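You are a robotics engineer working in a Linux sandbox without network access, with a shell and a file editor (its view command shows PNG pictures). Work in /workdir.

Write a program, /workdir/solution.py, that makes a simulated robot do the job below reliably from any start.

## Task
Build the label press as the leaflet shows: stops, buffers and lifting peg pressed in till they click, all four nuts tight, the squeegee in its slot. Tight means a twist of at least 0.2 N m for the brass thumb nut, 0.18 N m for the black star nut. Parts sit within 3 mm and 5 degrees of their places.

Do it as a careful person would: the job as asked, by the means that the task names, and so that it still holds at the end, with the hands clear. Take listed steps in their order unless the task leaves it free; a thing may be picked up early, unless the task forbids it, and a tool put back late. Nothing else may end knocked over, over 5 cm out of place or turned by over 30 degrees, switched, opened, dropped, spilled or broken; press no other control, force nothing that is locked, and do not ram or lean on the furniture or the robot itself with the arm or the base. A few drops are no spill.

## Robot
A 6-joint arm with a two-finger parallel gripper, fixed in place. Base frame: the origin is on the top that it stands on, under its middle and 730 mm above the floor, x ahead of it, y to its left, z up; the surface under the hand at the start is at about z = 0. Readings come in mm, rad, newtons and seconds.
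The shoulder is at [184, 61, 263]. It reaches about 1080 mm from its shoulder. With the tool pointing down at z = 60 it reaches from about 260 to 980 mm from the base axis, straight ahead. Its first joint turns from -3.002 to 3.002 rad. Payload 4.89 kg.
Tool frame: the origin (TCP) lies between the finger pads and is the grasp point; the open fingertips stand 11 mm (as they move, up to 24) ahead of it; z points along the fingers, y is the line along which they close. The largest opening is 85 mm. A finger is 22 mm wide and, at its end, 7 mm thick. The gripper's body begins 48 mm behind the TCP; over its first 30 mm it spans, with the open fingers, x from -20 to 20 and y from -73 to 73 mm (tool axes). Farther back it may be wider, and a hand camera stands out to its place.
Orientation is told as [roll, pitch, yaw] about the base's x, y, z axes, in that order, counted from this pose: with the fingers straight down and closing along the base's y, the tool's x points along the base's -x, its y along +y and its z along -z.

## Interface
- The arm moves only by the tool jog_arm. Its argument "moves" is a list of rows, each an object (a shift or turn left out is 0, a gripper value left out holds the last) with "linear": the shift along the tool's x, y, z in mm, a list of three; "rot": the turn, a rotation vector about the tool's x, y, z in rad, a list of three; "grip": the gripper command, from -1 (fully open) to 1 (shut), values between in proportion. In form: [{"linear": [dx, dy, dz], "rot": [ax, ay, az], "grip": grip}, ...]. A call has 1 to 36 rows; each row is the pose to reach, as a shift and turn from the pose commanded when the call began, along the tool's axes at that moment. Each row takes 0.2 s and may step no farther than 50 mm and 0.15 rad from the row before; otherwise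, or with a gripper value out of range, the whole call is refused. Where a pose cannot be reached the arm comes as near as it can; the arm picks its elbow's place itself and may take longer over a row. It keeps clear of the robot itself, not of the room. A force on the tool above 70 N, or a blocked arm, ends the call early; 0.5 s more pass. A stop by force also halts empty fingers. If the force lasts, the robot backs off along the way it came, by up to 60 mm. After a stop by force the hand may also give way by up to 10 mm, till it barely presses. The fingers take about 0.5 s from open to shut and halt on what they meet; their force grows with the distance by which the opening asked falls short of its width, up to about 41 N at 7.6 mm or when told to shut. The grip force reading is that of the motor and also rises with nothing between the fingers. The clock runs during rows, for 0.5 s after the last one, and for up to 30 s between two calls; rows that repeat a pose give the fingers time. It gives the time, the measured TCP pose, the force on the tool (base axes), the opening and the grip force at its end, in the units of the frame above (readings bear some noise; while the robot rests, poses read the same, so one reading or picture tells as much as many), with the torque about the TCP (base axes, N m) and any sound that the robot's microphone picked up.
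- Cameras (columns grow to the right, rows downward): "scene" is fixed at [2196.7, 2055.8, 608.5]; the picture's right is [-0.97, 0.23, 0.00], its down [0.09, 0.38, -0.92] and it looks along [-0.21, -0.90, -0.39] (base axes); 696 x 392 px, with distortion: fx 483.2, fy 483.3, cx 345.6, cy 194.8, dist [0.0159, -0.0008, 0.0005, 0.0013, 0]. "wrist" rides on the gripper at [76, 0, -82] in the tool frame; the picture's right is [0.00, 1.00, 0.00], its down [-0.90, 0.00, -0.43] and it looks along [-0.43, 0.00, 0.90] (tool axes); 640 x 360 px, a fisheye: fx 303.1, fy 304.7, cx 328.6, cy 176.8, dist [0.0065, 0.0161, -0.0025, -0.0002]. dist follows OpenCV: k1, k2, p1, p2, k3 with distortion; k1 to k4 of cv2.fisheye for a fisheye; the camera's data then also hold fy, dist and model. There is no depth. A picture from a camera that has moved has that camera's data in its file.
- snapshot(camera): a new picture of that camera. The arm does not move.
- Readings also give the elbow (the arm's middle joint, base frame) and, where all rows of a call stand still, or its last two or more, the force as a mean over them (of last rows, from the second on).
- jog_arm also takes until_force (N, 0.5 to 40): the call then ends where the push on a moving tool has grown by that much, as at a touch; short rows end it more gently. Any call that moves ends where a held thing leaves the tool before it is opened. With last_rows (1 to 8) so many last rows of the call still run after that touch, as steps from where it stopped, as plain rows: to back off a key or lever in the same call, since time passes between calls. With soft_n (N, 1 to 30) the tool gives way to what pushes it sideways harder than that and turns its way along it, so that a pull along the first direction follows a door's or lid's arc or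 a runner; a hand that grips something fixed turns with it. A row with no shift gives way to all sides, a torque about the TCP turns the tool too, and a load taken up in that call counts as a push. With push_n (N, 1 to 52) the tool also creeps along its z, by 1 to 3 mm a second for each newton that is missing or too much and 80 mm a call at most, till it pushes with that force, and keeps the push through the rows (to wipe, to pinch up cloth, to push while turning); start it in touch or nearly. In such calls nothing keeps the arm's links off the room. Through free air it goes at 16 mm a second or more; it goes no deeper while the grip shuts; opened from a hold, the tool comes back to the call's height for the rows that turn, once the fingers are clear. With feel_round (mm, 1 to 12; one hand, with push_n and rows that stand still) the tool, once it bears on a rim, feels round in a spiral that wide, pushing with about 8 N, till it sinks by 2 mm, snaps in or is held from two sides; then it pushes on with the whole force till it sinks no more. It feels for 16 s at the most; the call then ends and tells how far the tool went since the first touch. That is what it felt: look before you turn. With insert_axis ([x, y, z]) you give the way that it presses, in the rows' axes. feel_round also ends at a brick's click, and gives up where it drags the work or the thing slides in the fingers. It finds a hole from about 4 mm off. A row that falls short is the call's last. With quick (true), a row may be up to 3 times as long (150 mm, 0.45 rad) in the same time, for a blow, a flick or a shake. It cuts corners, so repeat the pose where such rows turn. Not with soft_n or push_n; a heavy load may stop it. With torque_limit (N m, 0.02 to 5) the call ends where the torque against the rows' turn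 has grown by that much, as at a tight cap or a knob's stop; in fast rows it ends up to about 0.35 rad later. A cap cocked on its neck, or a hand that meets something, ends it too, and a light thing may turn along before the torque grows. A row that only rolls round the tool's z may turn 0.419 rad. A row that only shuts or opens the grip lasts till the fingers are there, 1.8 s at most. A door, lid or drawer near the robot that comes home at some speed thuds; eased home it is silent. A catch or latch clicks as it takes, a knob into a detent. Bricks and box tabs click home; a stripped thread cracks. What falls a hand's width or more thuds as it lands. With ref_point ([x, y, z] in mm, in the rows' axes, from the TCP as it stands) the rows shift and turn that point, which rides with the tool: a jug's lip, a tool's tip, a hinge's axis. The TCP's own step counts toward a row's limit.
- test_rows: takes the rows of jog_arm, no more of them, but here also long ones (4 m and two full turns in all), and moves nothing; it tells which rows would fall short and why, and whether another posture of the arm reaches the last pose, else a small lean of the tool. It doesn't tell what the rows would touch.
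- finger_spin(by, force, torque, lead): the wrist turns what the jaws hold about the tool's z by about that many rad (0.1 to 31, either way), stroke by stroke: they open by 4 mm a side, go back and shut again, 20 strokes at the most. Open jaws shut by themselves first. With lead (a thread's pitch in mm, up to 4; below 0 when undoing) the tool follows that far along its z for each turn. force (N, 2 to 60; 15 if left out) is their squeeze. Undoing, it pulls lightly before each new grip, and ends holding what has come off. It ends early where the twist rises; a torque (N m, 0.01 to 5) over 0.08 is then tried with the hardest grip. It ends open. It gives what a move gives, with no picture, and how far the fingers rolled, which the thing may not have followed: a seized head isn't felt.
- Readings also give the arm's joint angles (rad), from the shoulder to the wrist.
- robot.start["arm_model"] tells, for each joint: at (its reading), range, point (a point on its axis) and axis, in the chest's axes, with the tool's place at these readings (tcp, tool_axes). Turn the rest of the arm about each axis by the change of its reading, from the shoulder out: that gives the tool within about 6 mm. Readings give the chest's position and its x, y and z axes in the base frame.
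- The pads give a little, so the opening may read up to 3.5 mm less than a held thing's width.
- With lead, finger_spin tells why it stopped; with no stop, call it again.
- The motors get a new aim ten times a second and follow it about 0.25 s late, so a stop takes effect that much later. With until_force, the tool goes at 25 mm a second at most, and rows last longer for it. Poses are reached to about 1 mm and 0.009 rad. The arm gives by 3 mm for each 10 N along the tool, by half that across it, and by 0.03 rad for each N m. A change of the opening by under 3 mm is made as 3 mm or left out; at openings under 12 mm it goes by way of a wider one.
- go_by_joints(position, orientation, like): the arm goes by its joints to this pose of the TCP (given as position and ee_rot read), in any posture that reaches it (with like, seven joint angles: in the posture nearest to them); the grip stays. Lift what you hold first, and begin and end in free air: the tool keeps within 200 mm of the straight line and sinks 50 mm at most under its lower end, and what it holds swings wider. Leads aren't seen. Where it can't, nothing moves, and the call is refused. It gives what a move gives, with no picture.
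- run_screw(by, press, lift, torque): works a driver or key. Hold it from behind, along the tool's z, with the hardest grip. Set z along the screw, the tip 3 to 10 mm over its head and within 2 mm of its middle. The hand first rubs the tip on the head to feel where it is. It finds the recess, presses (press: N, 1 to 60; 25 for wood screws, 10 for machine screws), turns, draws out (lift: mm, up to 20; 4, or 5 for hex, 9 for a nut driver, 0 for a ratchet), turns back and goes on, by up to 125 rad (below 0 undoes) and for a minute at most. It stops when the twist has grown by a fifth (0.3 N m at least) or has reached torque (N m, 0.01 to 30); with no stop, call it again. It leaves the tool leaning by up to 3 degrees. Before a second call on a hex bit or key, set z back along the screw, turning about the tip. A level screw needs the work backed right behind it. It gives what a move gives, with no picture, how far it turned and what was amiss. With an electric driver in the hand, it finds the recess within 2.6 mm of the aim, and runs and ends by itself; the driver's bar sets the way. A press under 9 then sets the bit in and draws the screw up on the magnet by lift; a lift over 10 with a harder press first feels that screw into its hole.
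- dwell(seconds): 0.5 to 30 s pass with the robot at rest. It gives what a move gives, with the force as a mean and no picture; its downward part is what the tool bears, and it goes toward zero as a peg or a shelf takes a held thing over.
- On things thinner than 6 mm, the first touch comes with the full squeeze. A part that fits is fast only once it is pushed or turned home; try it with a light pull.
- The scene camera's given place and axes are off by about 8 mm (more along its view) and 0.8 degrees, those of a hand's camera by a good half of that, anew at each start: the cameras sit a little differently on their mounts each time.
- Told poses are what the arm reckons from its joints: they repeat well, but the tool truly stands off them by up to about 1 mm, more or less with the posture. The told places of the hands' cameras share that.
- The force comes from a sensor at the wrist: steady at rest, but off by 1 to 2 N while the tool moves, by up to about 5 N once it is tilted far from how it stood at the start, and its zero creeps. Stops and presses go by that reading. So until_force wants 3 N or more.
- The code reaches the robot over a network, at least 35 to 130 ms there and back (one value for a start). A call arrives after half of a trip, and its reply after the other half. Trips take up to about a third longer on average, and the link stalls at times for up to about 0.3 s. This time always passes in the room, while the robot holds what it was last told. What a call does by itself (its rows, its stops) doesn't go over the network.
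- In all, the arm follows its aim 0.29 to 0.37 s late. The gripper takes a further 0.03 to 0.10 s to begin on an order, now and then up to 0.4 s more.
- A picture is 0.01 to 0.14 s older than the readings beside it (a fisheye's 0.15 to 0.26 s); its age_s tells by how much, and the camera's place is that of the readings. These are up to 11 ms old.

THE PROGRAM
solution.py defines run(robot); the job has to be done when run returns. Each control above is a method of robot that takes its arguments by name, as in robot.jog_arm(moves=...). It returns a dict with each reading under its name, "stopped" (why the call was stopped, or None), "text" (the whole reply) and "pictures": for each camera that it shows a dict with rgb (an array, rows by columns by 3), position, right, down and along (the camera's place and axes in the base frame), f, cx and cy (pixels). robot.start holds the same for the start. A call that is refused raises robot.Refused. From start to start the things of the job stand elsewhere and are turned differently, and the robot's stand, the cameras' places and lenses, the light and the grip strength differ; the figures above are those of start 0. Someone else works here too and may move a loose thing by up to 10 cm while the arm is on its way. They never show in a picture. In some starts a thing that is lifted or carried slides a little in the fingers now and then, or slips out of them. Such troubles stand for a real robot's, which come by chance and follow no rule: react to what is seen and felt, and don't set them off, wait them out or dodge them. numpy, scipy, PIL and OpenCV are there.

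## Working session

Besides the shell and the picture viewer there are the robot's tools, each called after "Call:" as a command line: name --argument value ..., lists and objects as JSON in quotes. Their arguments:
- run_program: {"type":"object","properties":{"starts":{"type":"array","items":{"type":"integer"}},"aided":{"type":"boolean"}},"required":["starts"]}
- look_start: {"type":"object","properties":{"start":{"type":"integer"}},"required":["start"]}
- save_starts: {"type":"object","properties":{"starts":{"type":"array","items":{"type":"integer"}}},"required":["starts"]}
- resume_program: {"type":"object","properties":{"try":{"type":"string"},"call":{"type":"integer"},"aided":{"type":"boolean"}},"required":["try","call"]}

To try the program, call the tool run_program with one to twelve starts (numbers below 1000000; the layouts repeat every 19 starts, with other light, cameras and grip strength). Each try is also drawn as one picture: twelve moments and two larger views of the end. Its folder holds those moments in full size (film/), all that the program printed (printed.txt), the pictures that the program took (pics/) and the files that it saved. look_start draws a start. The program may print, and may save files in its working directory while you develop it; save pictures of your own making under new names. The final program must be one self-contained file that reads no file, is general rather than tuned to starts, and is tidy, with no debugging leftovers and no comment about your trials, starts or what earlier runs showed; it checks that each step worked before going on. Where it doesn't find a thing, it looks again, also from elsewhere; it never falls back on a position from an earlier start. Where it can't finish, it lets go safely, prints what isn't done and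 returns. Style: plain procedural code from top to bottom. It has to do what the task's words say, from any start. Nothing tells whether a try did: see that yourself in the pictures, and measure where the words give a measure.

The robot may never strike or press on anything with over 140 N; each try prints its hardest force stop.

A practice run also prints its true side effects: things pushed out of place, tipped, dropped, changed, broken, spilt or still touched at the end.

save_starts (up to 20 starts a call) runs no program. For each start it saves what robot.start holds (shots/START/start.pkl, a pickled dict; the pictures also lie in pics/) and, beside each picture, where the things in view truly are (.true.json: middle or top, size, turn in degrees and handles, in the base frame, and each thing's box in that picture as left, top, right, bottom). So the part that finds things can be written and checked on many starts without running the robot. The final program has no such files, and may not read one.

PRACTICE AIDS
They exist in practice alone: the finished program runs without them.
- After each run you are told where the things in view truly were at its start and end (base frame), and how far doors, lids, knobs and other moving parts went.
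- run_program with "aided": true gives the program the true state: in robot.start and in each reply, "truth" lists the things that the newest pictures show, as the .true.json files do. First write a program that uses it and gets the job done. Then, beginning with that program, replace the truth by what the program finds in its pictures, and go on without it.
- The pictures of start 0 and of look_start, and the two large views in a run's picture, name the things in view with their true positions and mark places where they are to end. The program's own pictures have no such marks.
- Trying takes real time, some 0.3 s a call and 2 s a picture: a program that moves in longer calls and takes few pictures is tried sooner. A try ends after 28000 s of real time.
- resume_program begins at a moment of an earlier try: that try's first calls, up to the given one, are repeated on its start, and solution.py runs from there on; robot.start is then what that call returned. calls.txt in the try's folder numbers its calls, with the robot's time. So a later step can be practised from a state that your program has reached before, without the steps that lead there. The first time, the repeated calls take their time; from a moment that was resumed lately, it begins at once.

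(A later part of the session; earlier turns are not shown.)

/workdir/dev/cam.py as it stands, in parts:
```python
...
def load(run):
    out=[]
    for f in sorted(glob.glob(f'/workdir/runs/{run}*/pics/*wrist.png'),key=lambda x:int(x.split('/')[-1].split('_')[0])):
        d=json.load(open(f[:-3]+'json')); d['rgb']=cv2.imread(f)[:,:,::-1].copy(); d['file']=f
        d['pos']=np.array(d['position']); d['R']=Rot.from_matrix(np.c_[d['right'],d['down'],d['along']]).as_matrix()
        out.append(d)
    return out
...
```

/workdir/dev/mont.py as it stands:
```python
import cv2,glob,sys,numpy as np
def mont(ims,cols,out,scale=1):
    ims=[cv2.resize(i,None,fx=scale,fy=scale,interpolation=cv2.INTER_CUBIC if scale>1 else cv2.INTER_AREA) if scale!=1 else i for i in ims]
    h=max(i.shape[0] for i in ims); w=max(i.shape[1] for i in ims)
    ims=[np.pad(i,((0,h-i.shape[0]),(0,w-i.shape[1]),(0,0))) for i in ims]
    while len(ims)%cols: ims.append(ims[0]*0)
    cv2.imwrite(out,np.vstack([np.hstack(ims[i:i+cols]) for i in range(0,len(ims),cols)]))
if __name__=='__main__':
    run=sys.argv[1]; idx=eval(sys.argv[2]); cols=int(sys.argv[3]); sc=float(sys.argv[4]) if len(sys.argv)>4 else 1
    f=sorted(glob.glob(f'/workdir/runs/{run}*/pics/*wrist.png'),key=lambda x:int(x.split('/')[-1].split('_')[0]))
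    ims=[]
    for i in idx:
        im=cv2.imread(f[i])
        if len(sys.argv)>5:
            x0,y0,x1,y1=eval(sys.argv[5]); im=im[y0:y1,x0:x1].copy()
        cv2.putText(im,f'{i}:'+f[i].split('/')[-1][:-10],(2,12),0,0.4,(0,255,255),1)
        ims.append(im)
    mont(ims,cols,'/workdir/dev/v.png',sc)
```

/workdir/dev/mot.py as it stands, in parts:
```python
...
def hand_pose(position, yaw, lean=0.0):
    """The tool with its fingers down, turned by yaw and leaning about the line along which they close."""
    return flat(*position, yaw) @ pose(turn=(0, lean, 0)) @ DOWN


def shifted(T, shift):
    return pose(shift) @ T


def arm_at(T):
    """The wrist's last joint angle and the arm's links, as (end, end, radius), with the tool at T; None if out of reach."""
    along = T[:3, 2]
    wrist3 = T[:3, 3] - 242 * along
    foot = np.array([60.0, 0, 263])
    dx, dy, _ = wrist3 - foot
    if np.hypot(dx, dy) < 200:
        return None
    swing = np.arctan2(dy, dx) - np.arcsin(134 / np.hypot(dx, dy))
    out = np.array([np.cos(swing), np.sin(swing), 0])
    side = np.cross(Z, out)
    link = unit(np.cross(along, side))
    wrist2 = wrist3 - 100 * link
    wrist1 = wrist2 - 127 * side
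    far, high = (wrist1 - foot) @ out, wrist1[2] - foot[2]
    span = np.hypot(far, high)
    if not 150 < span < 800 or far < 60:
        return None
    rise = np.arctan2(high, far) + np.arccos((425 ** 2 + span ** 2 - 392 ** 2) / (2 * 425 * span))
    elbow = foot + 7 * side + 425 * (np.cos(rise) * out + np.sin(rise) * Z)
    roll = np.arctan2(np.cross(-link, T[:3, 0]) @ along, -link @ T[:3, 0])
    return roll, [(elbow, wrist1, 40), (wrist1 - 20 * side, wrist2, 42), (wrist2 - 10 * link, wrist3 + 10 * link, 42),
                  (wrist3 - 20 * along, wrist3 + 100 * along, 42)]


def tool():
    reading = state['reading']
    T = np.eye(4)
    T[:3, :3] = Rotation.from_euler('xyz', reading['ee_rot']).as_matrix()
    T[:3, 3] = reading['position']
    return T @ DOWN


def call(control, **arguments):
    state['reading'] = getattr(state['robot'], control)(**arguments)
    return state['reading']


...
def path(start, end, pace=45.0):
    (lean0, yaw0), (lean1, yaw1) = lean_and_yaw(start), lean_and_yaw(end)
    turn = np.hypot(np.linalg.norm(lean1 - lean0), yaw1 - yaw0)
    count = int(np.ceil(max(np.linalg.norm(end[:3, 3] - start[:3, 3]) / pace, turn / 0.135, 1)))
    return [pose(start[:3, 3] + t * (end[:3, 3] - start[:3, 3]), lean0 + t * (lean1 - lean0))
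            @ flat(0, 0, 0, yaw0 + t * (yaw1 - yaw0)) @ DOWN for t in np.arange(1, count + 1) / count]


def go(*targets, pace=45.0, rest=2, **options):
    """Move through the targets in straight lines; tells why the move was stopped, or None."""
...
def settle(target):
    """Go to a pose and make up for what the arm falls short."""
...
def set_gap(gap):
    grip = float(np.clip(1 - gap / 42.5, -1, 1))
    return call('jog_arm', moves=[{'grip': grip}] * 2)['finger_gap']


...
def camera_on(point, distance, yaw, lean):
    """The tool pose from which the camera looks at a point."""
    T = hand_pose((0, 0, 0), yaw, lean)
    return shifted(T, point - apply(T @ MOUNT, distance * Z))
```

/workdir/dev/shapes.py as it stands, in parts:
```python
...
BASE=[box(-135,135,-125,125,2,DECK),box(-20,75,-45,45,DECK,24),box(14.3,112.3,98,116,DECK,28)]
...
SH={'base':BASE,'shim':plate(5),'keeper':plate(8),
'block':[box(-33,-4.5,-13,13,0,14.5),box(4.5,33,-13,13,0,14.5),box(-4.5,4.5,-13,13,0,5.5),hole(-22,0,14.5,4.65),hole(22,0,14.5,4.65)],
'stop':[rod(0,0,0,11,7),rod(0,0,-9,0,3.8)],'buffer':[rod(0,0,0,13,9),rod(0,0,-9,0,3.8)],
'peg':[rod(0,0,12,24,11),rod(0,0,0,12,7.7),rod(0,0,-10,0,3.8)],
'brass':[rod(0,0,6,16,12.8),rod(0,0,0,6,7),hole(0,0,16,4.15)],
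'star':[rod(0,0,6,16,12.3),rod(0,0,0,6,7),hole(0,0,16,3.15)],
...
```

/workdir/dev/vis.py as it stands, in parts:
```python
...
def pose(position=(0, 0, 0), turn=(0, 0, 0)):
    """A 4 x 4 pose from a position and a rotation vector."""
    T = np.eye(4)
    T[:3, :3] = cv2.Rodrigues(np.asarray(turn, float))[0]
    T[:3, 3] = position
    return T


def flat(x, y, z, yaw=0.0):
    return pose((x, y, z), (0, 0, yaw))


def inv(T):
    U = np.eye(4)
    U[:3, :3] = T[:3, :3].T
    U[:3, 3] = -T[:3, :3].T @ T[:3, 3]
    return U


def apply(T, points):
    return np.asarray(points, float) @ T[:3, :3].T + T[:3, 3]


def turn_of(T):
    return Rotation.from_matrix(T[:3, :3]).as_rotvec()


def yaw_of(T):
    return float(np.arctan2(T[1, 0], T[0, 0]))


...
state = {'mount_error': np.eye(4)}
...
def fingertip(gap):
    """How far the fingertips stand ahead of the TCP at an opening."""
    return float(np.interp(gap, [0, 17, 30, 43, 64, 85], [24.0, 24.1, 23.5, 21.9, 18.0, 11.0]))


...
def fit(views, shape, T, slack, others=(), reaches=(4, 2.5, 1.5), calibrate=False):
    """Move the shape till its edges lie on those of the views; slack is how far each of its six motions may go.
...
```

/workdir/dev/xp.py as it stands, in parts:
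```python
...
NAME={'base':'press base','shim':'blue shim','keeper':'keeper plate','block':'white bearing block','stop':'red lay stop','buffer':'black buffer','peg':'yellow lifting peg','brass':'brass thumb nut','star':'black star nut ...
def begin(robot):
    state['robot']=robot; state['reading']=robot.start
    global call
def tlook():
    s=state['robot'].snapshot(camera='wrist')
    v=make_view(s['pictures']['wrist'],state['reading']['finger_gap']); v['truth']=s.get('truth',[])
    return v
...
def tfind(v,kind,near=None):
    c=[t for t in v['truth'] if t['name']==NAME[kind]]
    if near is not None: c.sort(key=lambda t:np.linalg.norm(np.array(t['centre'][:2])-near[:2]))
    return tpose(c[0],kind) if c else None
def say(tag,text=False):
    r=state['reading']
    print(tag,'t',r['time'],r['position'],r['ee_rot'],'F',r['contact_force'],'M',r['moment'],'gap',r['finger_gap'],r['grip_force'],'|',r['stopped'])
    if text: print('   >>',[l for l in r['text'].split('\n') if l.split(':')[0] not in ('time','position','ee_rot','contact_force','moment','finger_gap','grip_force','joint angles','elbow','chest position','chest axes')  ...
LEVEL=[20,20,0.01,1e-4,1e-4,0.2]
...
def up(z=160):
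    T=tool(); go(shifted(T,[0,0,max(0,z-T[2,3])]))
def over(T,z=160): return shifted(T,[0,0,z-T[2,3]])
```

View /workdir/dev/v.png

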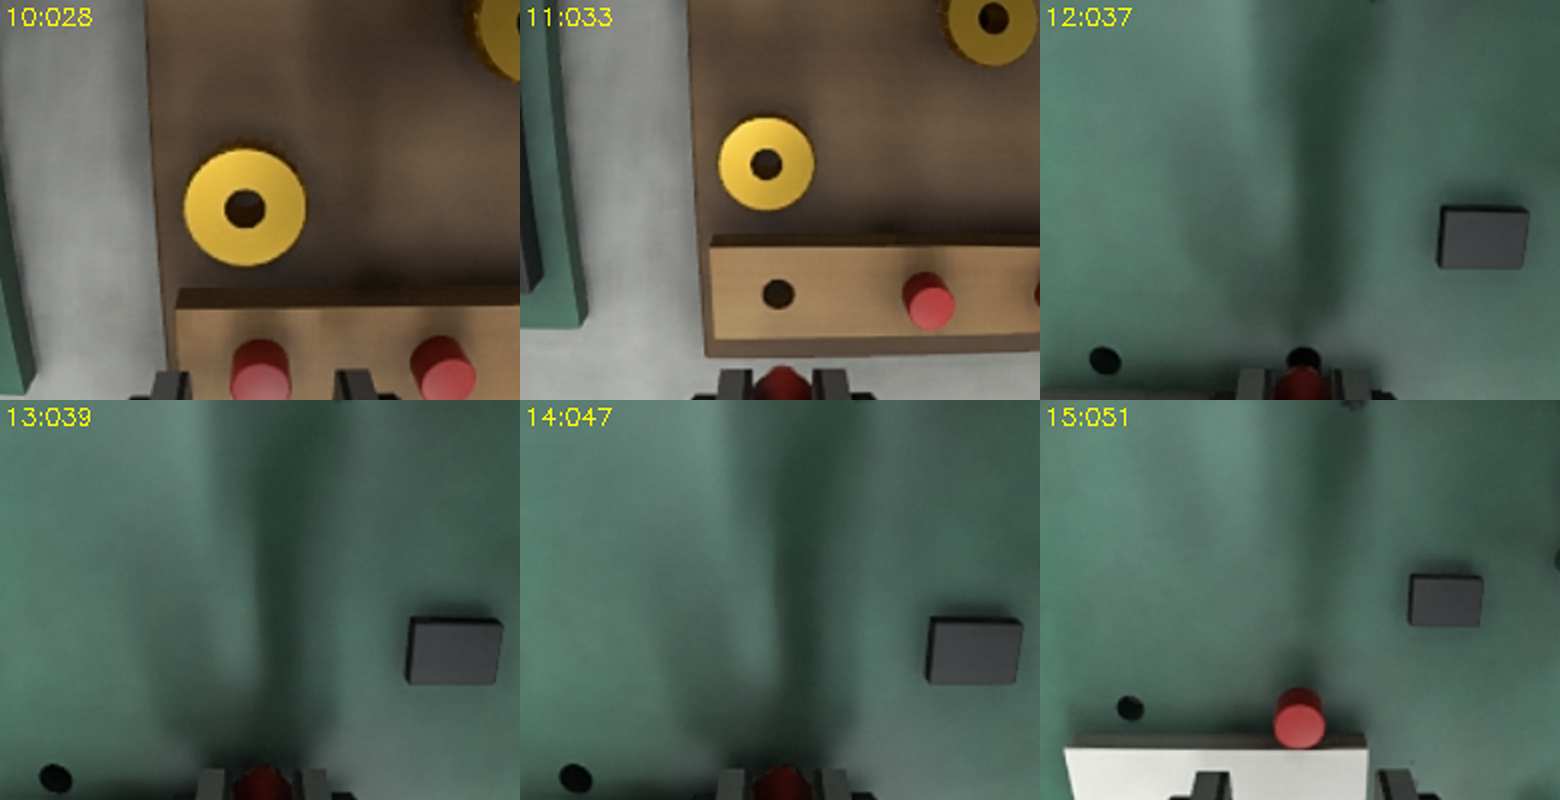

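```bash
cd /workdir/dev; cat >> xp.py <<'E'
import builtins
def print(*a): builtins.print(*a,file=open('log.txt','a'))
def loadcal():
    B,state['mount_error']=pickle.load(open('/workdir/dev/cal.pkl','rb')); return B
def pick(kind,near,grip,width,sym=(0,),high=110):
    near=np.array(near,float)
    go(camera_on(np.r_[near,20],220,0,0.3)); v=tlook()
    P=tfind(v,kind,near); P,q=fit([v],SH[kind],P,LEVEL)
    P=min((P@flat(0,0,0,s) for s in sym),key=lambda P:abs(arm_at(P@grip)[0]-0.0))
    G=P@grip; print('== pick',kind,P[:3,3],yaw_of(P),q)
    set_gap(width+12)
    go(over(G,high)); settle(shifted(G,[0,0,25])); v=tlook()
    P,q=fit([v],SH[kind],P,LEVEL); G=P@grip; print('close',P[:3,3],yaw_of(P),q)
    go(G,pace=8,until_force=10); say('at'); set_gap(0); say('grip')
    H=inv(tool())@P
    go(over(G,high)); say('lifted',True)
    return H
def inhand(kind,H):
    v=tlook()
    Pn,q=fit([v],SH[kind],tool()@H,[3,3,3,.1,.1,.1]); H2=inv(tool())@Pn; print('in hand',(inv(H)@H2)[:3,3],turn_of(inv(H)@H2),q)
    return H2
def place(kind,H,Q,hover,force=8,high=110,width=None,deeper=3):
    G=Q@inv(H); go(over(G,high)); settle(shifted(G,[0,0,hover]))
    H=inhand(kind,H); G=Q@inv(H); settle(shifted(G,[0,0,hover])); say('hover'); print('aim',G[:3,3],'miss',(inv(Q)@tool()@H)[:3,3],turn_of(inv(Q)@tool()@H))
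    go(shifted(G,[0,0,-deeper]),pace=3,rest=0,until_force=force); say('touch',True); print('short',(inv(Q)@tool()@H)[:3,3]); tlook()
    return H
def leave(kind,width,Q,high=110):
    set_gap(width+6); say('open',True); go(over(tool(),high)); v=tlook()
    print([t for t in v['truth'] if t['name']==NAME[kind] and np.linalg.norm(t['centre'][:2]-Q[:2,3])<40])
def press(Q,top,yaw=0):
    set_gap(0); G=hand_pose(apply(Q,[0,0,top+24]),yaw); settle(shifted(G,[0,0,8]))
    go(shifted(G,[0,0,-3]),pace=2,rest=0,until_force=4); say('ptouch',True)
    for k in range(10):
        call('jog_arm',moves=[{'linear':[0,0,2]}]*3); say('push',True)
        if 'click' in state['reading']['text']: break
    go(over(G,100)); v=tlook(); print([t for t in v['truth'] if np.linalg.norm(t['centre'][:2]-Q[:2,3])<10])
def grip_at(x,y,tipz,width,yaw): return hand_pose((x,y,tipz+fingertip(width)),yaw)
E
cat > ../solution.py <<'E'
import sys; sys.path.insert(0,'/workdir/dev')
from xp import *
def run(robot):
    begin(robot); B=loadcal(); up(390); pi=np.pi
    H=pick('stop',(562,-149),grip_at(-5,0,3,14,0),14); Q=B@pose((-28,25,14))
    place('stop',H,Q,14); leave('stop',14,Q); press(Q,11)
    for y,u in((-17,-60),(27,60)):
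        H=pick('buffer',(562,y),grip_at(0,0,3,18,0),18); Q=B@pose((104,u,14))
        place('buffer',H,Q,14)
        if u>0:
            for k in range(10):
                call('jog_arm',moves=[{'linear':[0,0,2]}]*3); say('push',True)
                if 'click' in state['reading']['text']: break
        leave('buffer',18,Q)
        if u<0: press(Q,13)
    for y,u in((-129,-101),(-69,101)):
        H=pick('shim',(417,y),grip_at(0,0,0.8,26,0),26); Q=B@pose((-95,u,14))
        place('shim',H,Q,42); leave('shim',26,Q)
    for y,u in(((314,-123),-101),((336,-6),101)):
        H=pick('block',y,grip_at(0,0,3,26,0),26,(0,pi)); Q=B@pose((-95,u,19))
        place('block',H,Q,37); leave('block',26,Q)
    H=pick('bar',(528,-620),grip_at(0,0,9.5,20,-pi/2),20,high=130); Q=B@pose((-95,0,18))
    place('bar',H,Q,20,high=130); leave('bar',20,Q,130)
    for y,u in((-9,-101),(51,101)):
        H=pick('keeper',(417,y),grip_at(0,0,1,66,-pi/2),66,high=120); Q=B@pose((-95,u,33.5))
        place('keeper',H,Q,22,high=120); leave('keeper',66,Q,120)
E
```

```text
(no output)
```

Call:
run_program --starts '[15]' --aided true

```text
start 15: the program crashed; ended at 196 s after 147 calls; force stops 0; side effects: none; picture: runs/012_start15/film.png
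truly, at the start (base frame, mm): press base middle [442.0, -339.0, 26.0], turned 90.0 degrees; blue shim middle [417.0, -129.0, 20.0], turned 90.0 degrees; white bearing block middle [314.0, -123.0, 16.0], turned 45.0 degrees; keeper plate middle [417.0, -9.0, 21.0], turned 90.0 degrees; blue shim middle [417.0, -69.0, 20.0], turned 90.0 degrees; white bearing block middle [336.0, -6.0, 16.0], turned -42.0 degrees; keeper plate middle [417.0, 51.0, 21.0], turned 90.0 degrees; hinge bar middle [528.0, -620.0, 31.0], turned 93.0 degrees; label screen middle [357.0, -720.0, 18.0], turned 121.0 degrees; orange clamp strip middle [595.0, -617.0, 21.0], turned 93.0 degrees; small squeegee middle [360.0, -523.0, 38.0], turned 93.0 degrees; red lay stop middle [562.0, -149.0, 22.0], turned 90.0 degrees; red lay stop middle [562.0, -105.0, 22.0], turned 90.0 degrees; red lay stop middle [562.0, -61.0, 22.0], turned 90.0 degrees; black buffer middle [562.0, -17.0, 23.0], turned 90.0 degrees; black buffer middle [562.0, 27.0, 23.0], turned 90.0 degrees
truly, at the end (base frame, mm): press base middle [442.0, -339.0, 26.0], turned 90.0 degrees; blue shim middle [347.0, -441.0, 17.0], turned 90.0 degrees; white bearing block middle [314.0, -123.0, 16.0], turned 45.0 degrees; keeper plate middle [417.0, -9.0, 21.0], turned 90.0 degrees; blue shim middle [347.0, -238.0, 17.0], turned 90.0 degrees; white bearing block middle [336.0, -6.0, 16.0], turned -42.0 degrees; keeper plate middle [417.0, 51.0, 21.0], turned 90.0 degrees; hinge bar middle [528.0, -620.0, 31.0], turned 93.0 degrees; label screen middle [357.0, -720.0, 18.0], turned 121.0 degrees; orange clamp strip middle [595.0, -617.0, 21.0], turned 93.0 degrees; small squeegee middle [360.0, -523.0, 38.0], turned 93.0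 degrees; red lay stop middle [414.0, -314.0, 15.0], turned 90.0 degrees; black buffer middle [546.0, -279.0, 16.0], turned 90.0 degrees; brass thumb nut middle [481.0, -92.0, 17.0], turned -129.0 degrees; black star nut middle [500.0, -9.0, 17.0], turned 90.0 degrees; yellow lifting peg middle [526.0, 69.0, 20.0], turned 179.0 degrees
Traceback (most recent call last):
  File "solution.py", line 20, in run
    H=pick('block',y,grip_at(0,0,3,26,0),26,(0,pi)); Q=B@pose((-95,u,19))
  File "/workdir/dev/xp.py", line 44, in pick
    P=min((P@flat(0,0,0,s) for s in sym),key=lambda P:abs(arm_at(P@grip)[0]-0.0))
  File "/workdir/dev/xp.py", line 44, in <lambda>
    P=min((P@flat(0,0,0,s) for s in sym),key=lambda P:abs(arm_at(P@grip)[0]-0.0))
                                                          ~~~~~~~~~~~~~~^^^
TypeError: 'NoneType' object is not subscriptable
```

```bash
cd /workdir; sed -e "s/the force on the tool changed by as much as was asked; the commanded pose now lies on the row's line, as far along as the tool got/FORCE/g" runs/012_start15/log.txt | grep -v "^   >> \['mean force[^']*'\]$" | grep -v '^   >> \["stopped in row [0-9]*: FORCE"\]' | grep -v '^lifted\|^open\|^at \|^hover' | cut -c1-200
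```

```text
== pick stop [ 561.79 -149.51   21.  ] -7.498073179907835e-06 0.88
close [ 562.12 -148.97   21.  ] 2.2829937325052494e-06 0.7592592592592593
grip t 15.2 [556.4, -149.0, 48.4] [0.0, -0.004, -0.005] F [-0.1, -0.2, 0.6] M [0.04, -0.01, 0.01] gap 13.7 35.7 | None
in hand [0.49 0.11 0.29] [-0.01 -0.02  0.  ] 0.6296296296296297
aim [ 407.42 -314.68   41.22] miss [ 0.36 -0.5  13.99] [-0. -0. -0.]
touch t 23.9 [408.3, -314.7, 42.8] [0.003, 0.017, -0.012] F [1.1, -0.2, 0.2] M [0.04, -0.04, 0.02] gap 13.7 35.9 | stopped in row 6: FORCE
short [ 0.83 -0.12  1.57]
[{'name': 'red lay stop', 'centre': [414.0, -314.0, 16.0], 'size': [14.0, 14.0, 20.0], 'yaw': 90.0, 'tilt': 0, 'foot_top_z': [6.0, 26.0]}]
ptouch t 31.9 [413.3, -314.4, 49.9] [0.002, 0.0, -0.003] F [-0.1, -0.1, 0.4] M [-0.01, -0.03, 0.02] gap 0.0 25.8 | stopped in row 6: FORCE
push t 33.2 [413.4, -314.6, 49.8] [0.0, 0.0, -0.003] F [-0.3, 0.5, 5.2] M [0.0, -0.02, 0.02] gap 0.0 25.8 | None
push t 34.6 [413.7, -314.7, 49.6] [0.002, 0.0, -0.003] F [-1.1, 2.1, 10.3] M [0.05, 0.0, 0.02] gap 0.0 26.0 | None
push t 36.0 [413.5, -314.8, 49.5] [0.002, -0.004, -0.003] F [0.3, 3.0, 16.0] M [0.08, -0.04, 0.02] gap 0.0 25.4 | None
push t 37.3 [413.7, -314.3, 48.6] [0.002, 0.0, -0.003] F [-2.9, 4.4, 19.1] M [0.09, 0.06, 0.01] gap 0.0 25.7 | None
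   >> ['mean force: [-2.56, 4.31, 18.34]', 'heard: snap']
push t 38.7 [413.7, -314.3, 48.5] [0.002, 0.0, -0.003] F [-3.7, 5.4, 25.0] M [0.16, 0.11, 0.0] gap 0.0 25.6 | None
push t 40.0 [413.7, -314.3, 48.5] [0.002, 0.0, -0.003] F [-4.2, 6.0, 27.8] M [0.17, 0.13, 0.0] gap 0.0 26.3 | None
push t 41.4 [413.7, -314.3, 48.4] [0.002, 0.0, -0.003] F [-5.1, 7.3, 33.4] M [0.18, 0.11, 0.0] gap 0.0 26.2 | None
push t 42.7 [413.7, -314.3, 48.3] [0.002, 0.0, -0.003] F [-5.9, 8.5, 39.0] M [0.21, 0.14, 0.0] gap 0.0 25.9 | None
push t 44.1 [413.7, -314.3, 48.3] [0.002, 0.0, -0.003] F [-6.8, 9.5, 44.6] M [0.26, 0.15, 0.0] gap 0.0 25.8 | None
push t 45.5 [413.7, -314.3, 48.3] [0.002, 0.0, -0.003] F [-7.5, 10.9, 50.2] M [0.26, 0.2, 0.0] gap 0.0 25.5 | None
[{'name': 'red lay stop', 'centre': [414.0, -314.0, 15.0], 'size': [14.0, 14.0, 20.0], 'yaw': 90.0, 'tilt': 0, 'foot_top_z': [5.0, 25.0]}]
== pick buffer [561.9 -17.4  21. ] -1.4798393504407066e-05 0.896551724137931
close [562.13 -17.14  21.  ] 1.421806975248422e-05 0.6949152542372882
grip t 58.1 [562.2, -16.9, 49.0] [0.005, 0.0, 0.0] F [0.0, -0.2, 0.3] M [0.03, 0.0, 0.01] gap 17.0 36.0 | None
in hand [ 1.44  0.79 -2.69] [-0.01  0.05 -0.  ] 0.9
aim [ 542.33 -399.93   44.57] miss [ 0.59 -0.29 14.04] [-0. -0. -0.]
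touch t 72.8 [542.1, -400.3, 50.8] [0.01, -0.054, 0.001] F [0.4, -0.2, 0.8] M [0.02, 0.01, 0.01] gap 17.8 35.8 | stopped in row 6: FORCE
short [-0.11 -0.39  6.24]
[{'name': 'black buffer', 'centre': [558.0, -399.0, 23.0], 'size': [18.0, 18.0, 22.0], 'yaw': 90.0, 'tilt': 91, 'foot_top_z': [14.0, 32.0]}]
ptouch t 80.5 [545.1, -399.4, 55.1] [-0.002, -0.003, -0.004] F [-0.2, 0.3, 0.0] M [-0.04, -0.02, 0.0] gap 0.0 26.4 | stopped in row 5: FORCE
push t 81.8 [545.1, -399.6, 52.8] [-0.002, -0.003, -0.004] F [-0.2, 0.1, 0.0] M [-0.02, -0.03, 0.01] gap 0.0 26.6 | None
push t 83.2 [545.0, -399.7, 50.8] [-0.002, -0.003, -0.004] F [-0.5, -0.2, 0.2] M [0.02, -0.06, 0.02] gap 0.0 26.3 | None
push t 84.5 [545.1, -399.7, 50.2] [-0.002, -0.003, -0.004] F [-1.3, 0.2, 2.5] M [0.03, -0.07, 0.01] gap 0.0 26.1 | None
push t 85.9 [545.2, -400.0, 50.0] [-0.004, -0.005, -0.004] F [-1.8, 0.6, 6.6] M [0.05, -0.05, 0.03] gap 0.0 25.3 | None
push t 87.3 [545.5, -400.1, 49.9] [-0.005, -0.007, -0.005] F [-3.0, 0.4, 11.0] M [0.04, -0.11, 0.02] gap 0.0 25.9 | None
push t 88.7 [545.6, -400.1, 49.9] [-0.005, -0.011, -0.003] F [-1.3, 0.6, 13.0] M [0.0, -0.17, 0.02] gap 0.0 25.4 | None
push t 90.0 [545.8, -400.3, 49.7] [-0.005, -0.012, -0.003] F [-2.1, 1.2, 17.8] M [0.05, -0.2, 0.02] gap 0.0 26.1 | None
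push t 91.4 [546.0, -400.6, 49.7] [-0.005, -0.012, -0.003] F [-3.4, 2.1, 22.3] M [0.11, -0.24, 0.04] gap 0.0 25.8 | None
push t 92.7 [546.0, -400.8, 49.5] [-0.005, -0.014, -0.003] F [-4.4, 2.9, 27.2] M [0.17, -0.25, 0.06] gap 0.0 25.9 | None
push t 94.1 [546.3, -401.1, 49.5] [-0.003, -0.014, -0.003] F [-3.3, 1.9, 31.0] M [0.07, -0.36, 0.03] gap 0.0 26.2 | None
[]
== pick buffer [561.84  26.52  21.  ] -1.724450195721556e-05 0.8620689655172413
close [562.29  26.66  21.  ] 1.8597409738379197e-05 0.711864406779661
grip t 107.5 [562.4, 26.7, 48.8] [-0.003, 0.0, 0.0] F [-0.6, -0.3, 0.5] M [0.04, -0.03, 0.01] gap 17.0 35.7 | None
in hand [ 2.07  0.63 -2.87] [-0.    0.04 -0.  ] 0.875
aim [ 541.83 -279.95   44.55] miss [-0.36  0.45 14.05] [ 0. -0. -0.]
touch t 117.8 [541.5, -279.7, 50.7] [0.0, -0.044, 0.0] F [-0.1, -0.1, 1.1] M [-0.01, -0.03, 0.0] gap 17.8 35.8 | stopped in row 6: FORCE
short [-0.26  0.19  6.15]
push t 119.3 [541.6, -279.7, 50.7] [0.0, -0.044, 0.0] F [-1.1, 0.7, 5.7] M [0.02, -0.02, 0.0] gap 17.8 35.3 | None
push t 120.7 [541.7, -279.9, 50.7] [0.002, -0.044, 0.0] F [-1.9, 1.6, 10.8] M [0.03, 0.04, -0.01] gap 17.8 35.8 | None
push t 122.0 [541.9, -280.1, 50.7] [0.002, -0.044, 0.0] F [-3.0, 2.4, 16.0] M [0.09, 0.08, -0.01] gap 17.8 36.3 | None
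push t 123.4 [542.4, -280.4, 50.8] [-0.002, -0.042, 0.0] F [-3.9, 1.4, 20.6] M [0.04, 0.16, 0.0] gap 17.8 35.6 | None
push t 124.7 [543.5, -279.5, 42.9] [0.005, -0.053, 0.0] F [5.9, 0.8, 4.6] M [-0.07, -0.14, 0.01] gap 17.8 35.2 | None
push t 126.3 [543.5, -279.6, 42.7] [0.005, -0.053, 0.0] F [4.5, 1.5, 8.6] M [-0.07, -0.11, 0.02] gap 17.8 36.1 | None
push t 127.6 [543.6, -279.8, 42.6] [0.003, -0.053, 0.0] F [3.6, 2.4, 13.8] M [-0.04, -0.06, 0.01] gap 17.8 35.7 | None
push t 129.0 [543.8, -280.1, 42.4] [0.005, -0.054, 0.002] F [2.4, 3.5, 18.6] M [0.02, -0.06, 0.01] gap 17.8 35.7 | None
push t 130.3 [544.3, -279.6, 41.4] [0.005, -0.054, 0.002] F [1.1, 4.4, 21.7] M [0.07, -0.07, 0.03] gap 17.8 36.1 | None
   >> ['mean force: [1.68, 4.88, 21.75]', 'heard: snap']
push t 131.7 [544.3, -279.6, 41.4] [0.005, -0.054, 0.002] F [-0.1, 5.3, 26.7] M [0.12, -0.05, 0.02] gap 17.8 36.1 | None
[{'name': 'black buffer', 'centre': [546.0, -279.0, 16.0], 'size': [18.0, 18.0, 22.0], 'yaw': 90.0, 'tilt': 0, 'foot_top_z': [5.0, 27.0]}]
== pick shim [ 416.93 -129.42   17.5 ] 0.0019043564946778868 1.0
close [ 416.63 -129.01   17.5 ] -0.0003647482809876364 0.8424242424242424
grip t 145.5 [417.6, -128.9, 42.1] [-0.002, 0.002, 0.0] F [-0.8, -0.1, 0.3] M [0.01, -0.12, 0.01] gap 25.9 36.1 | None
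in hand [ 0.17  0.66 -0.55] [-0.02  0.   -0.  ] 0.8303571428571429
aim [ 347.05 -441.59   39.14] miss [-0.5   0.62 42.56] [ 0. -0. -0.]
touch t 164.8 [347.0, -441.4, 39.3] [0.021, -0.002, 0.002] F [-0.4, -0.3, 1.1] M [0.03, -0.01, 0.01] gap 25.9 35.4 | stopped in row 16: FORCE
short [0.   0.22 0.16]
[{'name': 'blue shim', 'centre': [347.0, -441.0, 17.0], 'size': [26.0, 66.0, 5.0], 'yaw': 90.0, 'tilt': 0, 'foot_top_z': [14.0, 19.0]}]
== pick shim [416.63 -69.56  17.5 ] -0.0001654503227086872 0.9910714285714286
close [416.96 -69.1   17.5 ] 0.0019180571638370517 0.7757575757575758
grip t 178.9 [417.5, -69.2, 41.3] [0.007, 0.002, 0.002] F [-0.2, -0.1, 0.3] M [0.0, -0.05, 0.02] gap 25.9 35.9 | None
in hand [ 0.04  0.53 -0.53] [-0.01  0.    0.  ] 0.875
aim [ 346.46 -239.38   38.32] miss [-0.3  -0.34 42.38] [ 0.  0. -0.]
touch t 190.9 [347.1, -238.9, 38.6] [0.021, 0.002, 0.005] F [-0.3, 0.3, 0.3] M [-0.04, -0.04, 0.01] gap 25.9 35.8 | stopped in row 16: FORCE
   >> ['the forearm leant on something, up to 11 N', "stopped in row 16: FORCE"]
short [0.59 0.55 0.28]
[{'name': 'blue shim', 'centre': [347.0, -238.0, 17.0], 'size': [26.0, 66.0, 5.0], 'yaw': 90.0, 'tilt': 0, 'foot_top_z': [14.0, 19.0]}]
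```

```bash
cd /workdir/dev; sed -i 's/if not 150 < span < 800 or far < 60:/if not 125 < span < 800 or far < 20:/' mot.py
python3 - <<'E'
s=open('xp.py').read()
s=s.replace("[3,3,3,.1,.1,.1]); H2=inv(tool())@Pn","[1,1,.15,.01,.01,.02]); H2=inv(tool())@Pn")
s=s.replace("""    H=inhand(kind,H); G=Q@inv(H)""","""    H=inhand(kind,H); B0=state['B']; B,q=fit([state['v']],BASE,B0,LEVEL,[(SH[kind],tool()@H)]); print('base',(inv(B0)@B)[:3,3],yaw_of(inv(B0)@B),q); Q=B@inv(B0)@Q; G=Q@inv(H)""")
s=s.replace("    v=tlook()\n    Pn,q","    v=state['v']=tlook()\n    Pn,q").replace("; return B\n","; state['B']=B; return B\n")
s=s.replace("if 'click' in","if 'snap' in")
open('xp.py','w').write(s)
E
cat > showlog.sh <<'E'
f=$(ls -d /workdir/runs/${1}*|head -1)
sed -e "s/the force on the tool changed by as much as was asked; the commanded pose now lies on the row's line, as far along as the tool got/FORCE/g" $f/log.txt | grep -v "^   >> \['mean force[^']*'\]$" | grep -v '^   >> \["stopped in row [0-9]*: FORCE"\]' | grep -v '^lifted\|^open\|^at \|^hover' | cut -c1-${2:-300}
E
tail -4 ../runs/012_start15/calls.txt | cut -c1-200
cat > ../solution.py <<'E'
import sys; sys.path.insert(0,'/workdir/dev')
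from xp import *
def run(robot):
    begin(robot); B=loadcal(); up(200); pi=np.pi
    for y,u in(((314,-123),-101),((336,-6),101)):
        H=pick('block',y,grip_at(0,0,3,26,0),26,(0,pi)); Q=B@pose((-95,u,19))
        place('block',H,Q,37); leave('block',26,Q)
    H=pick('bar',(528,-620),grip_at(0,0,9.5,20,-pi/2),20,high=130); Q=B@pose((-95,0,18))
    place('bar',H,Q,20,high=130); leave('bar',20,Q,130)
    for y,u in((-9,-101),(51,101)):
        H=pick('keeper',(417,y),grip_at(0,0,1,66,-pi/2),66,high=120); Q=B@pose((-95,u,33.5))
        place('keeper',H,Q,22,high=120); leave('keeper',66,Q,120)
    H=pick('brass',(481,-92),grip_at(0,0,7,26,0),26,high=120); Q=B@pose((-117,-101,41.5))
    place('brass',H,Q,15,force=5,high=120)
    for k in range(4):
        call('finger_spin',by=25,lead=1.25,torque=0.3); say('spin',True); v=tlook(); print([t for t in v['truth'] if 'brass' in t['name']])
E
```

```text
144 193.9 s jog_arm
145 194.0 s snapshot
146 195.8 s jog_arm
147 195.9 s snapshot
```

Call:
resume_program --try "012_start15" --call 145 --aided true

```text
start 15: the program crashed; ended at 343 s after 102 calls; force stops 0; side effects: none; picture: runs/013_start15/film.png
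truly, at the start (base frame, mm): press base middle [442.0, -339.0, 26.0], turned 90.0 degrees; blue shim middle [417.0, -129.0, 20.0], turned 90.0 degrees; white bearing block middle [314.0, -123.0, 16.0], turned 45.0 degrees; keeper plate middle [417.0, -9.0, 21.0], turned 90.0 degrees; blue shim middle [417.0, -69.0, 20.0], turned 90.0 degrees; white bearing block middle [336.0, -6.0, 16.0], turned -42.0 degrees; keeper plate middle [417.0, 51.0, 21.0], turned 90.0 degrees; hinge bar middle [528.0, -620.0, 31.0], turned 93.0 degrees; label screen middle [357.0, -720.0, 18.0], turned 121.0 degrees; orange clamp strip middle [595.0, -617.0, 21.0], turned 93.0 degrees; small squeegee middle [360.0, -523.0, 38.0], turned 93.0 degrees; red lay stop middle [562.0, -149.0, 22.0], turned 90.0 degrees; red lay stop middle [562.0, -105.0, 22.0], turned 90.0 degrees; red lay stop middle [562.0, -61.0, 22.0], turned 90.0 degrees; black buffer middle [562.0, -17.0, 23.0], turned 90.0 degrees; black buffer middle [562.0, 27.0, 23.0], turned 90.0 degrees
truly, at the end (base frame, mm): press base middle [442.0, -339.0, 26.0], turned 90.0 degrees; blue shim middle [347.0, -441.0, 16.0], turned 90.0 degrees; white bearing block middle [347.0, -441.0, 26.0], turned 90.0 degrees; keeper plate middle [347.0, -440.0, 37.0], turned 90.0 degrees; blue shim middle [347.0, -238.0, 17.0], turned 90.0 degrees; white bearing block middle [336.0, -6.0, 16.0], turned -42.0 degrees; keeper plate middle [347.0, -238.0, 33.0], turned 90.0 degrees; hinge bar middle [362.0, -339.0, 41.0], turned 90.0 degrees; label screen middle [357.0, -720.0, 18.0], turned 121.0 degrees; orange clamp strip middle [595.0, -617.0, 21.0], turned 93.0 degrees; small squeegee middle [360.0, -523.0, 38.0], turned 93.0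 degrees; red lay stop middle [414.0, -314.0, 15.0], turned 90.0 degrees; red lay stop middle [562.0, -105.0, 22.0], turned 90.0 degrees; red lay stop middle [562.0, -61.0, 22.0], turned 90.0 degrees; black buffer middle [561.0, -394.0, 23.0], turned 91.0 degrees; black buffer middle [546.0, -279.0, 16.0], turned 90.0 degrees
truly, parts that move: white proof box left lid wing turns from 90 (shut) to 0 (open) degrees: 0 at the start, 0 to 0 on the way, 0 at the end
Traceback (most recent call last):
  File "solution.py", line 13, in run
    H=pick('brass',(481,-92),grip_at(0,0,7,26,0),26,high=120); Q=B@pose((-117,-101,41.5))
  File "/workdir/dev/xp.py", line 43, in pick
    P=tfind(v,kind,near); P,q=fit([v],SH[kind],P,LEVEL)
                              ~~~^^^^^^^^^^^^^^^^^^^^^^
  File "/workdir/dev/vis.py", line 283, in fit
    points, pixels, normals, _ = visible_edges(view, shape, T, others)
                                 ~~~~~~~~~~~~~^^^^^^^^^^^^^^^^^^^^^^^^
  File "/workdir/dev/vis.py", line 234, in visible_edges
    eye = apply(inv(T), eye_world)
                ~~~^^^
  File "/workdir/dev/vis.py", line 24, in inv
    U[:3, :3] = T[:3, :3].T
                ~^^^^^^^^
TypeError: 'NoneType' object is not subscriptable
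```

```bash
bash /workdir/dev/showlog.sh 013 600
```

```text
== pick block [ 313.86 -123.26    8.7 ] -0.7914977919811106 0.9130434782608695
close [ 314.25 -123.63    8.7 ] -0.7913577457962427 0.946078431372549
grip t 206.5 [314.3, -123.1, 35.2] [-0.002, 0.0, -0.793] F [-0.1, -0.3, -0.3] M [0.0, -0.03, 0.0] gap 25.9 35.9 | None
in hand [0.15 0.88 0.05] [-0. -0.  0.] 0.9683544303797469
base [0.12 0.79 0.  ] 0.0011178110447411078 0.7441860465116279
aim [ 346.1  -440.3    45.45] miss [ 0.17  0.42 37.15] [ 0.  0. -0.]
touch t 217.2 [346.4, -440.8, 44.9] [0.0, 0.002, -0.002] F [-0.4, 1.2, 6.8] M [0.08, -0.01, 0.03] gap 25.9 35.8 | None
   >> []
short [ 0.32 -0.48 -0.55]
[{'name': 'white bearing block', 'centre': [347.0, -441.0, 26.0], 'size': [26.0, 66.0, 15.0], 'yaw': 90.0, 'tilt': 0, 'foot_top_z': [19.0, 34.0]}]
== pick block [336.17  -6.35   8.7 ] 0.8468746127521415 0.9022556390977443
close [335.82  -5.87   8.7 ] 0.8446876993365755 0.9665071770334929
grip t 234.3 [336.8, -6.2, 59.4] [-0.002, 0.002, 0.845] F [-0.3, -0.1, 0.0] M [0.0, -0.03, 0.0] gap 0.0 26.3 | None
in hand [ 0.26 -0.38  0.  ] [ 0. -0. -0.] 0.056910569105691054
base [0.58 0.31 0.  ] -0.00019737867587739846 0.7522388059701492
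aim [ 346.76 -238.71   69.7 ] miss [ 0.15  0.38 37.2 ] [-0. -0.  0.]
touch t 247.6 [346.9, -239.0, 66.3] [-0.007, -0.002, 0.002] F [-0.2, -0.1, 0.2] M [0.01, -0.03, 0.01] gap 0.0 26.1 | None
   >> []
short [ 0.35 -0.52 -3.4 ]
[]
== pick bar [ 509.5  -620.72    9.  ] 0.04769522653796799 0.6051779935275081
close [ 509.45 -620.84    9.  ] 0.04422946614096532 0.6282722513089005
grip t 263.7 [509.2, -621.2, 43.1] [-0.003, -0.002, -1.525] F [-0.1, -0.5, 0.1] M [-0.22, -0.07, -0.04] gap 20.0 35.8 | None
in hand [-0.13 -0.7  -0.03] [-0.01 -0.    0.01] 0.9096774193548387
base [ 0.27  0.23 -0.  ] 0.0005509781753981239 0.7460815047021944
aim [ 346.39 -339.29   52.13] miss [-0.33 -0.24 19.97] [-0.  0.  0.]
touch t 277.9 [346.3, -339.8, 53.2] [-0.002, 0.003, -1.574] F [-0.3, 0.3, -1.3] M [-0.15, 0.0, 0.01] gap 20.0 36.0 | stopped in row 8: FORCE
short [ 0.04 -0.68  1.07]
[{'name': 'hinge bar', 'centre': [362.0, -339.0, 41.0], 'size': [222.0, 55.0, 44.0], 'yaw': 90.0, 'tilt': 7, 'foot_top_z': [14.0, 68.0]}]
== pick keeper [417.12  -9.55  17.  ] 0.0012428825731105413 1.0
close [416.98  -9.56  17.  ] 0.0024413286633542773 0.7846153846153846
grip t 295.6 [417.5, -9.5, 34.6] [-0.002, 0.002, -1.566] F [-0.1, -0.3, 0.0] M [0.04, -0.03, 0.0] gap 65.9 35.5 | None
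in hand [ 0.73 -0.35  0.  ] [-0. -0.  0.] 0.75
base [ 0.45  0.4  -0.  ] -0.001532142638707024 0.7279411764705882
aim [ 346.4  -439.55   51.1 ] miss [-0.05  0.15 22.  ] [ 0.01 -0.   -0.  ]
touch t 306.0 [346.4, -439.8, 51.1] [-0.002, 0.0, -1.573] F [-0.6, 0.5, 5.6] M [0.11, 0.09, 0.0] gap 65.9 36.3 | None
   >> []
short [ 0.02 -0.31  0.  ]
[{'name': 'keeper plate', 'centre': [347.0, -440.0, 37.0], 'size': [26.0, 66.0, 8.0], 'yaw': 90.0, 'tilt': 0, 'foot_top_z': [33.0, 41.0]}]
== pick keeper [417.35  50.68  17.  ] 0.0021722490397568244 0.9910714285714286
close [417.2   50.37  17.  ] 0.005570688226957082 0.8051282051282052
grip t 323.2 [417.1, 50.2, 35.4] [0.0, -0.002, -1.566] F [0.2, 0.0, 0.3] M [0.01, 0.0, 0.0] gap 65.9 35.3 | None
in hand [ 0.11 -0.4   0.01] [-0.  0.  0.] 0.74375
base [0.38 0.13 0.  ] 0.0005420244220632485 0.8185185185185185
aim [ 346.12 -238.2    51.89] miss [-0.22  0.41 22.41] [ 0.  0. -0.]
touch t 335.7 [345.9, -238.9, 48.2] [-0.002, -0.005, -1.569] F [0.1, -0.2, -0.6] M [0.03, -0.01, 0.0] gap 65.9 35.4 | None
   >> []
short [-0.26 -0.78 -3.69]
[{'name': 'keeper plate', 'centre': [347.0, -238.0, 33.0], 'size': [26.0, 66.0, 8.0], 'yaw': 90.0, 'tilt': 8, 'foot_top_z': [24.0, 41.0]}]
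```

```bash
cd /workdir; grep '^at ' runs/013_start15/log.txt | cut -c1-330; ls runs/013_start15/pics/*wrist.png | wc -l; python3 dev/mont.py 013_start15 "[3,4,7,8,13,14,15,18,19]" 3 1
```

```text
at t 205.2 [313.6, -123.0, 35.1] [-0.002, 0.0, -0.793] F [-0.1, 0.1, -0.3] M [-0.02, -0.01, 0.01] gap 38.1 0.1 | None
at t 233.0 [336.8, -6.2, 59.5] [-0.002, 0.002, 0.845] F [0.1, -0.1, 0.0] M [0.0, 0.02, 0.01] gap 38.5 0.0 | None
at t 262.3 [509.2, -621.1, 42.9] [0.003, 0.0, -1.525] F [0.2, -0.1, -0.2] M [0.0, 0.03, 0.01] gap 31.8 0.1 | None
at t 293.6 [417.5, -9.6, 34.6] [-0.004, 0.002, -1.566] F [-0.1, -0.2, 0.1] M [0.03, -0.03, 0.01] gap 78.1 0.1 | None
at t 321.9 [417.1, 50.3, 35.3] [0.0, 0.002, -1.565] F [0.1, -0.2, 0.1] M [0.03, 0.01, 0.0] gap 78.4 0.1 | None
27
```

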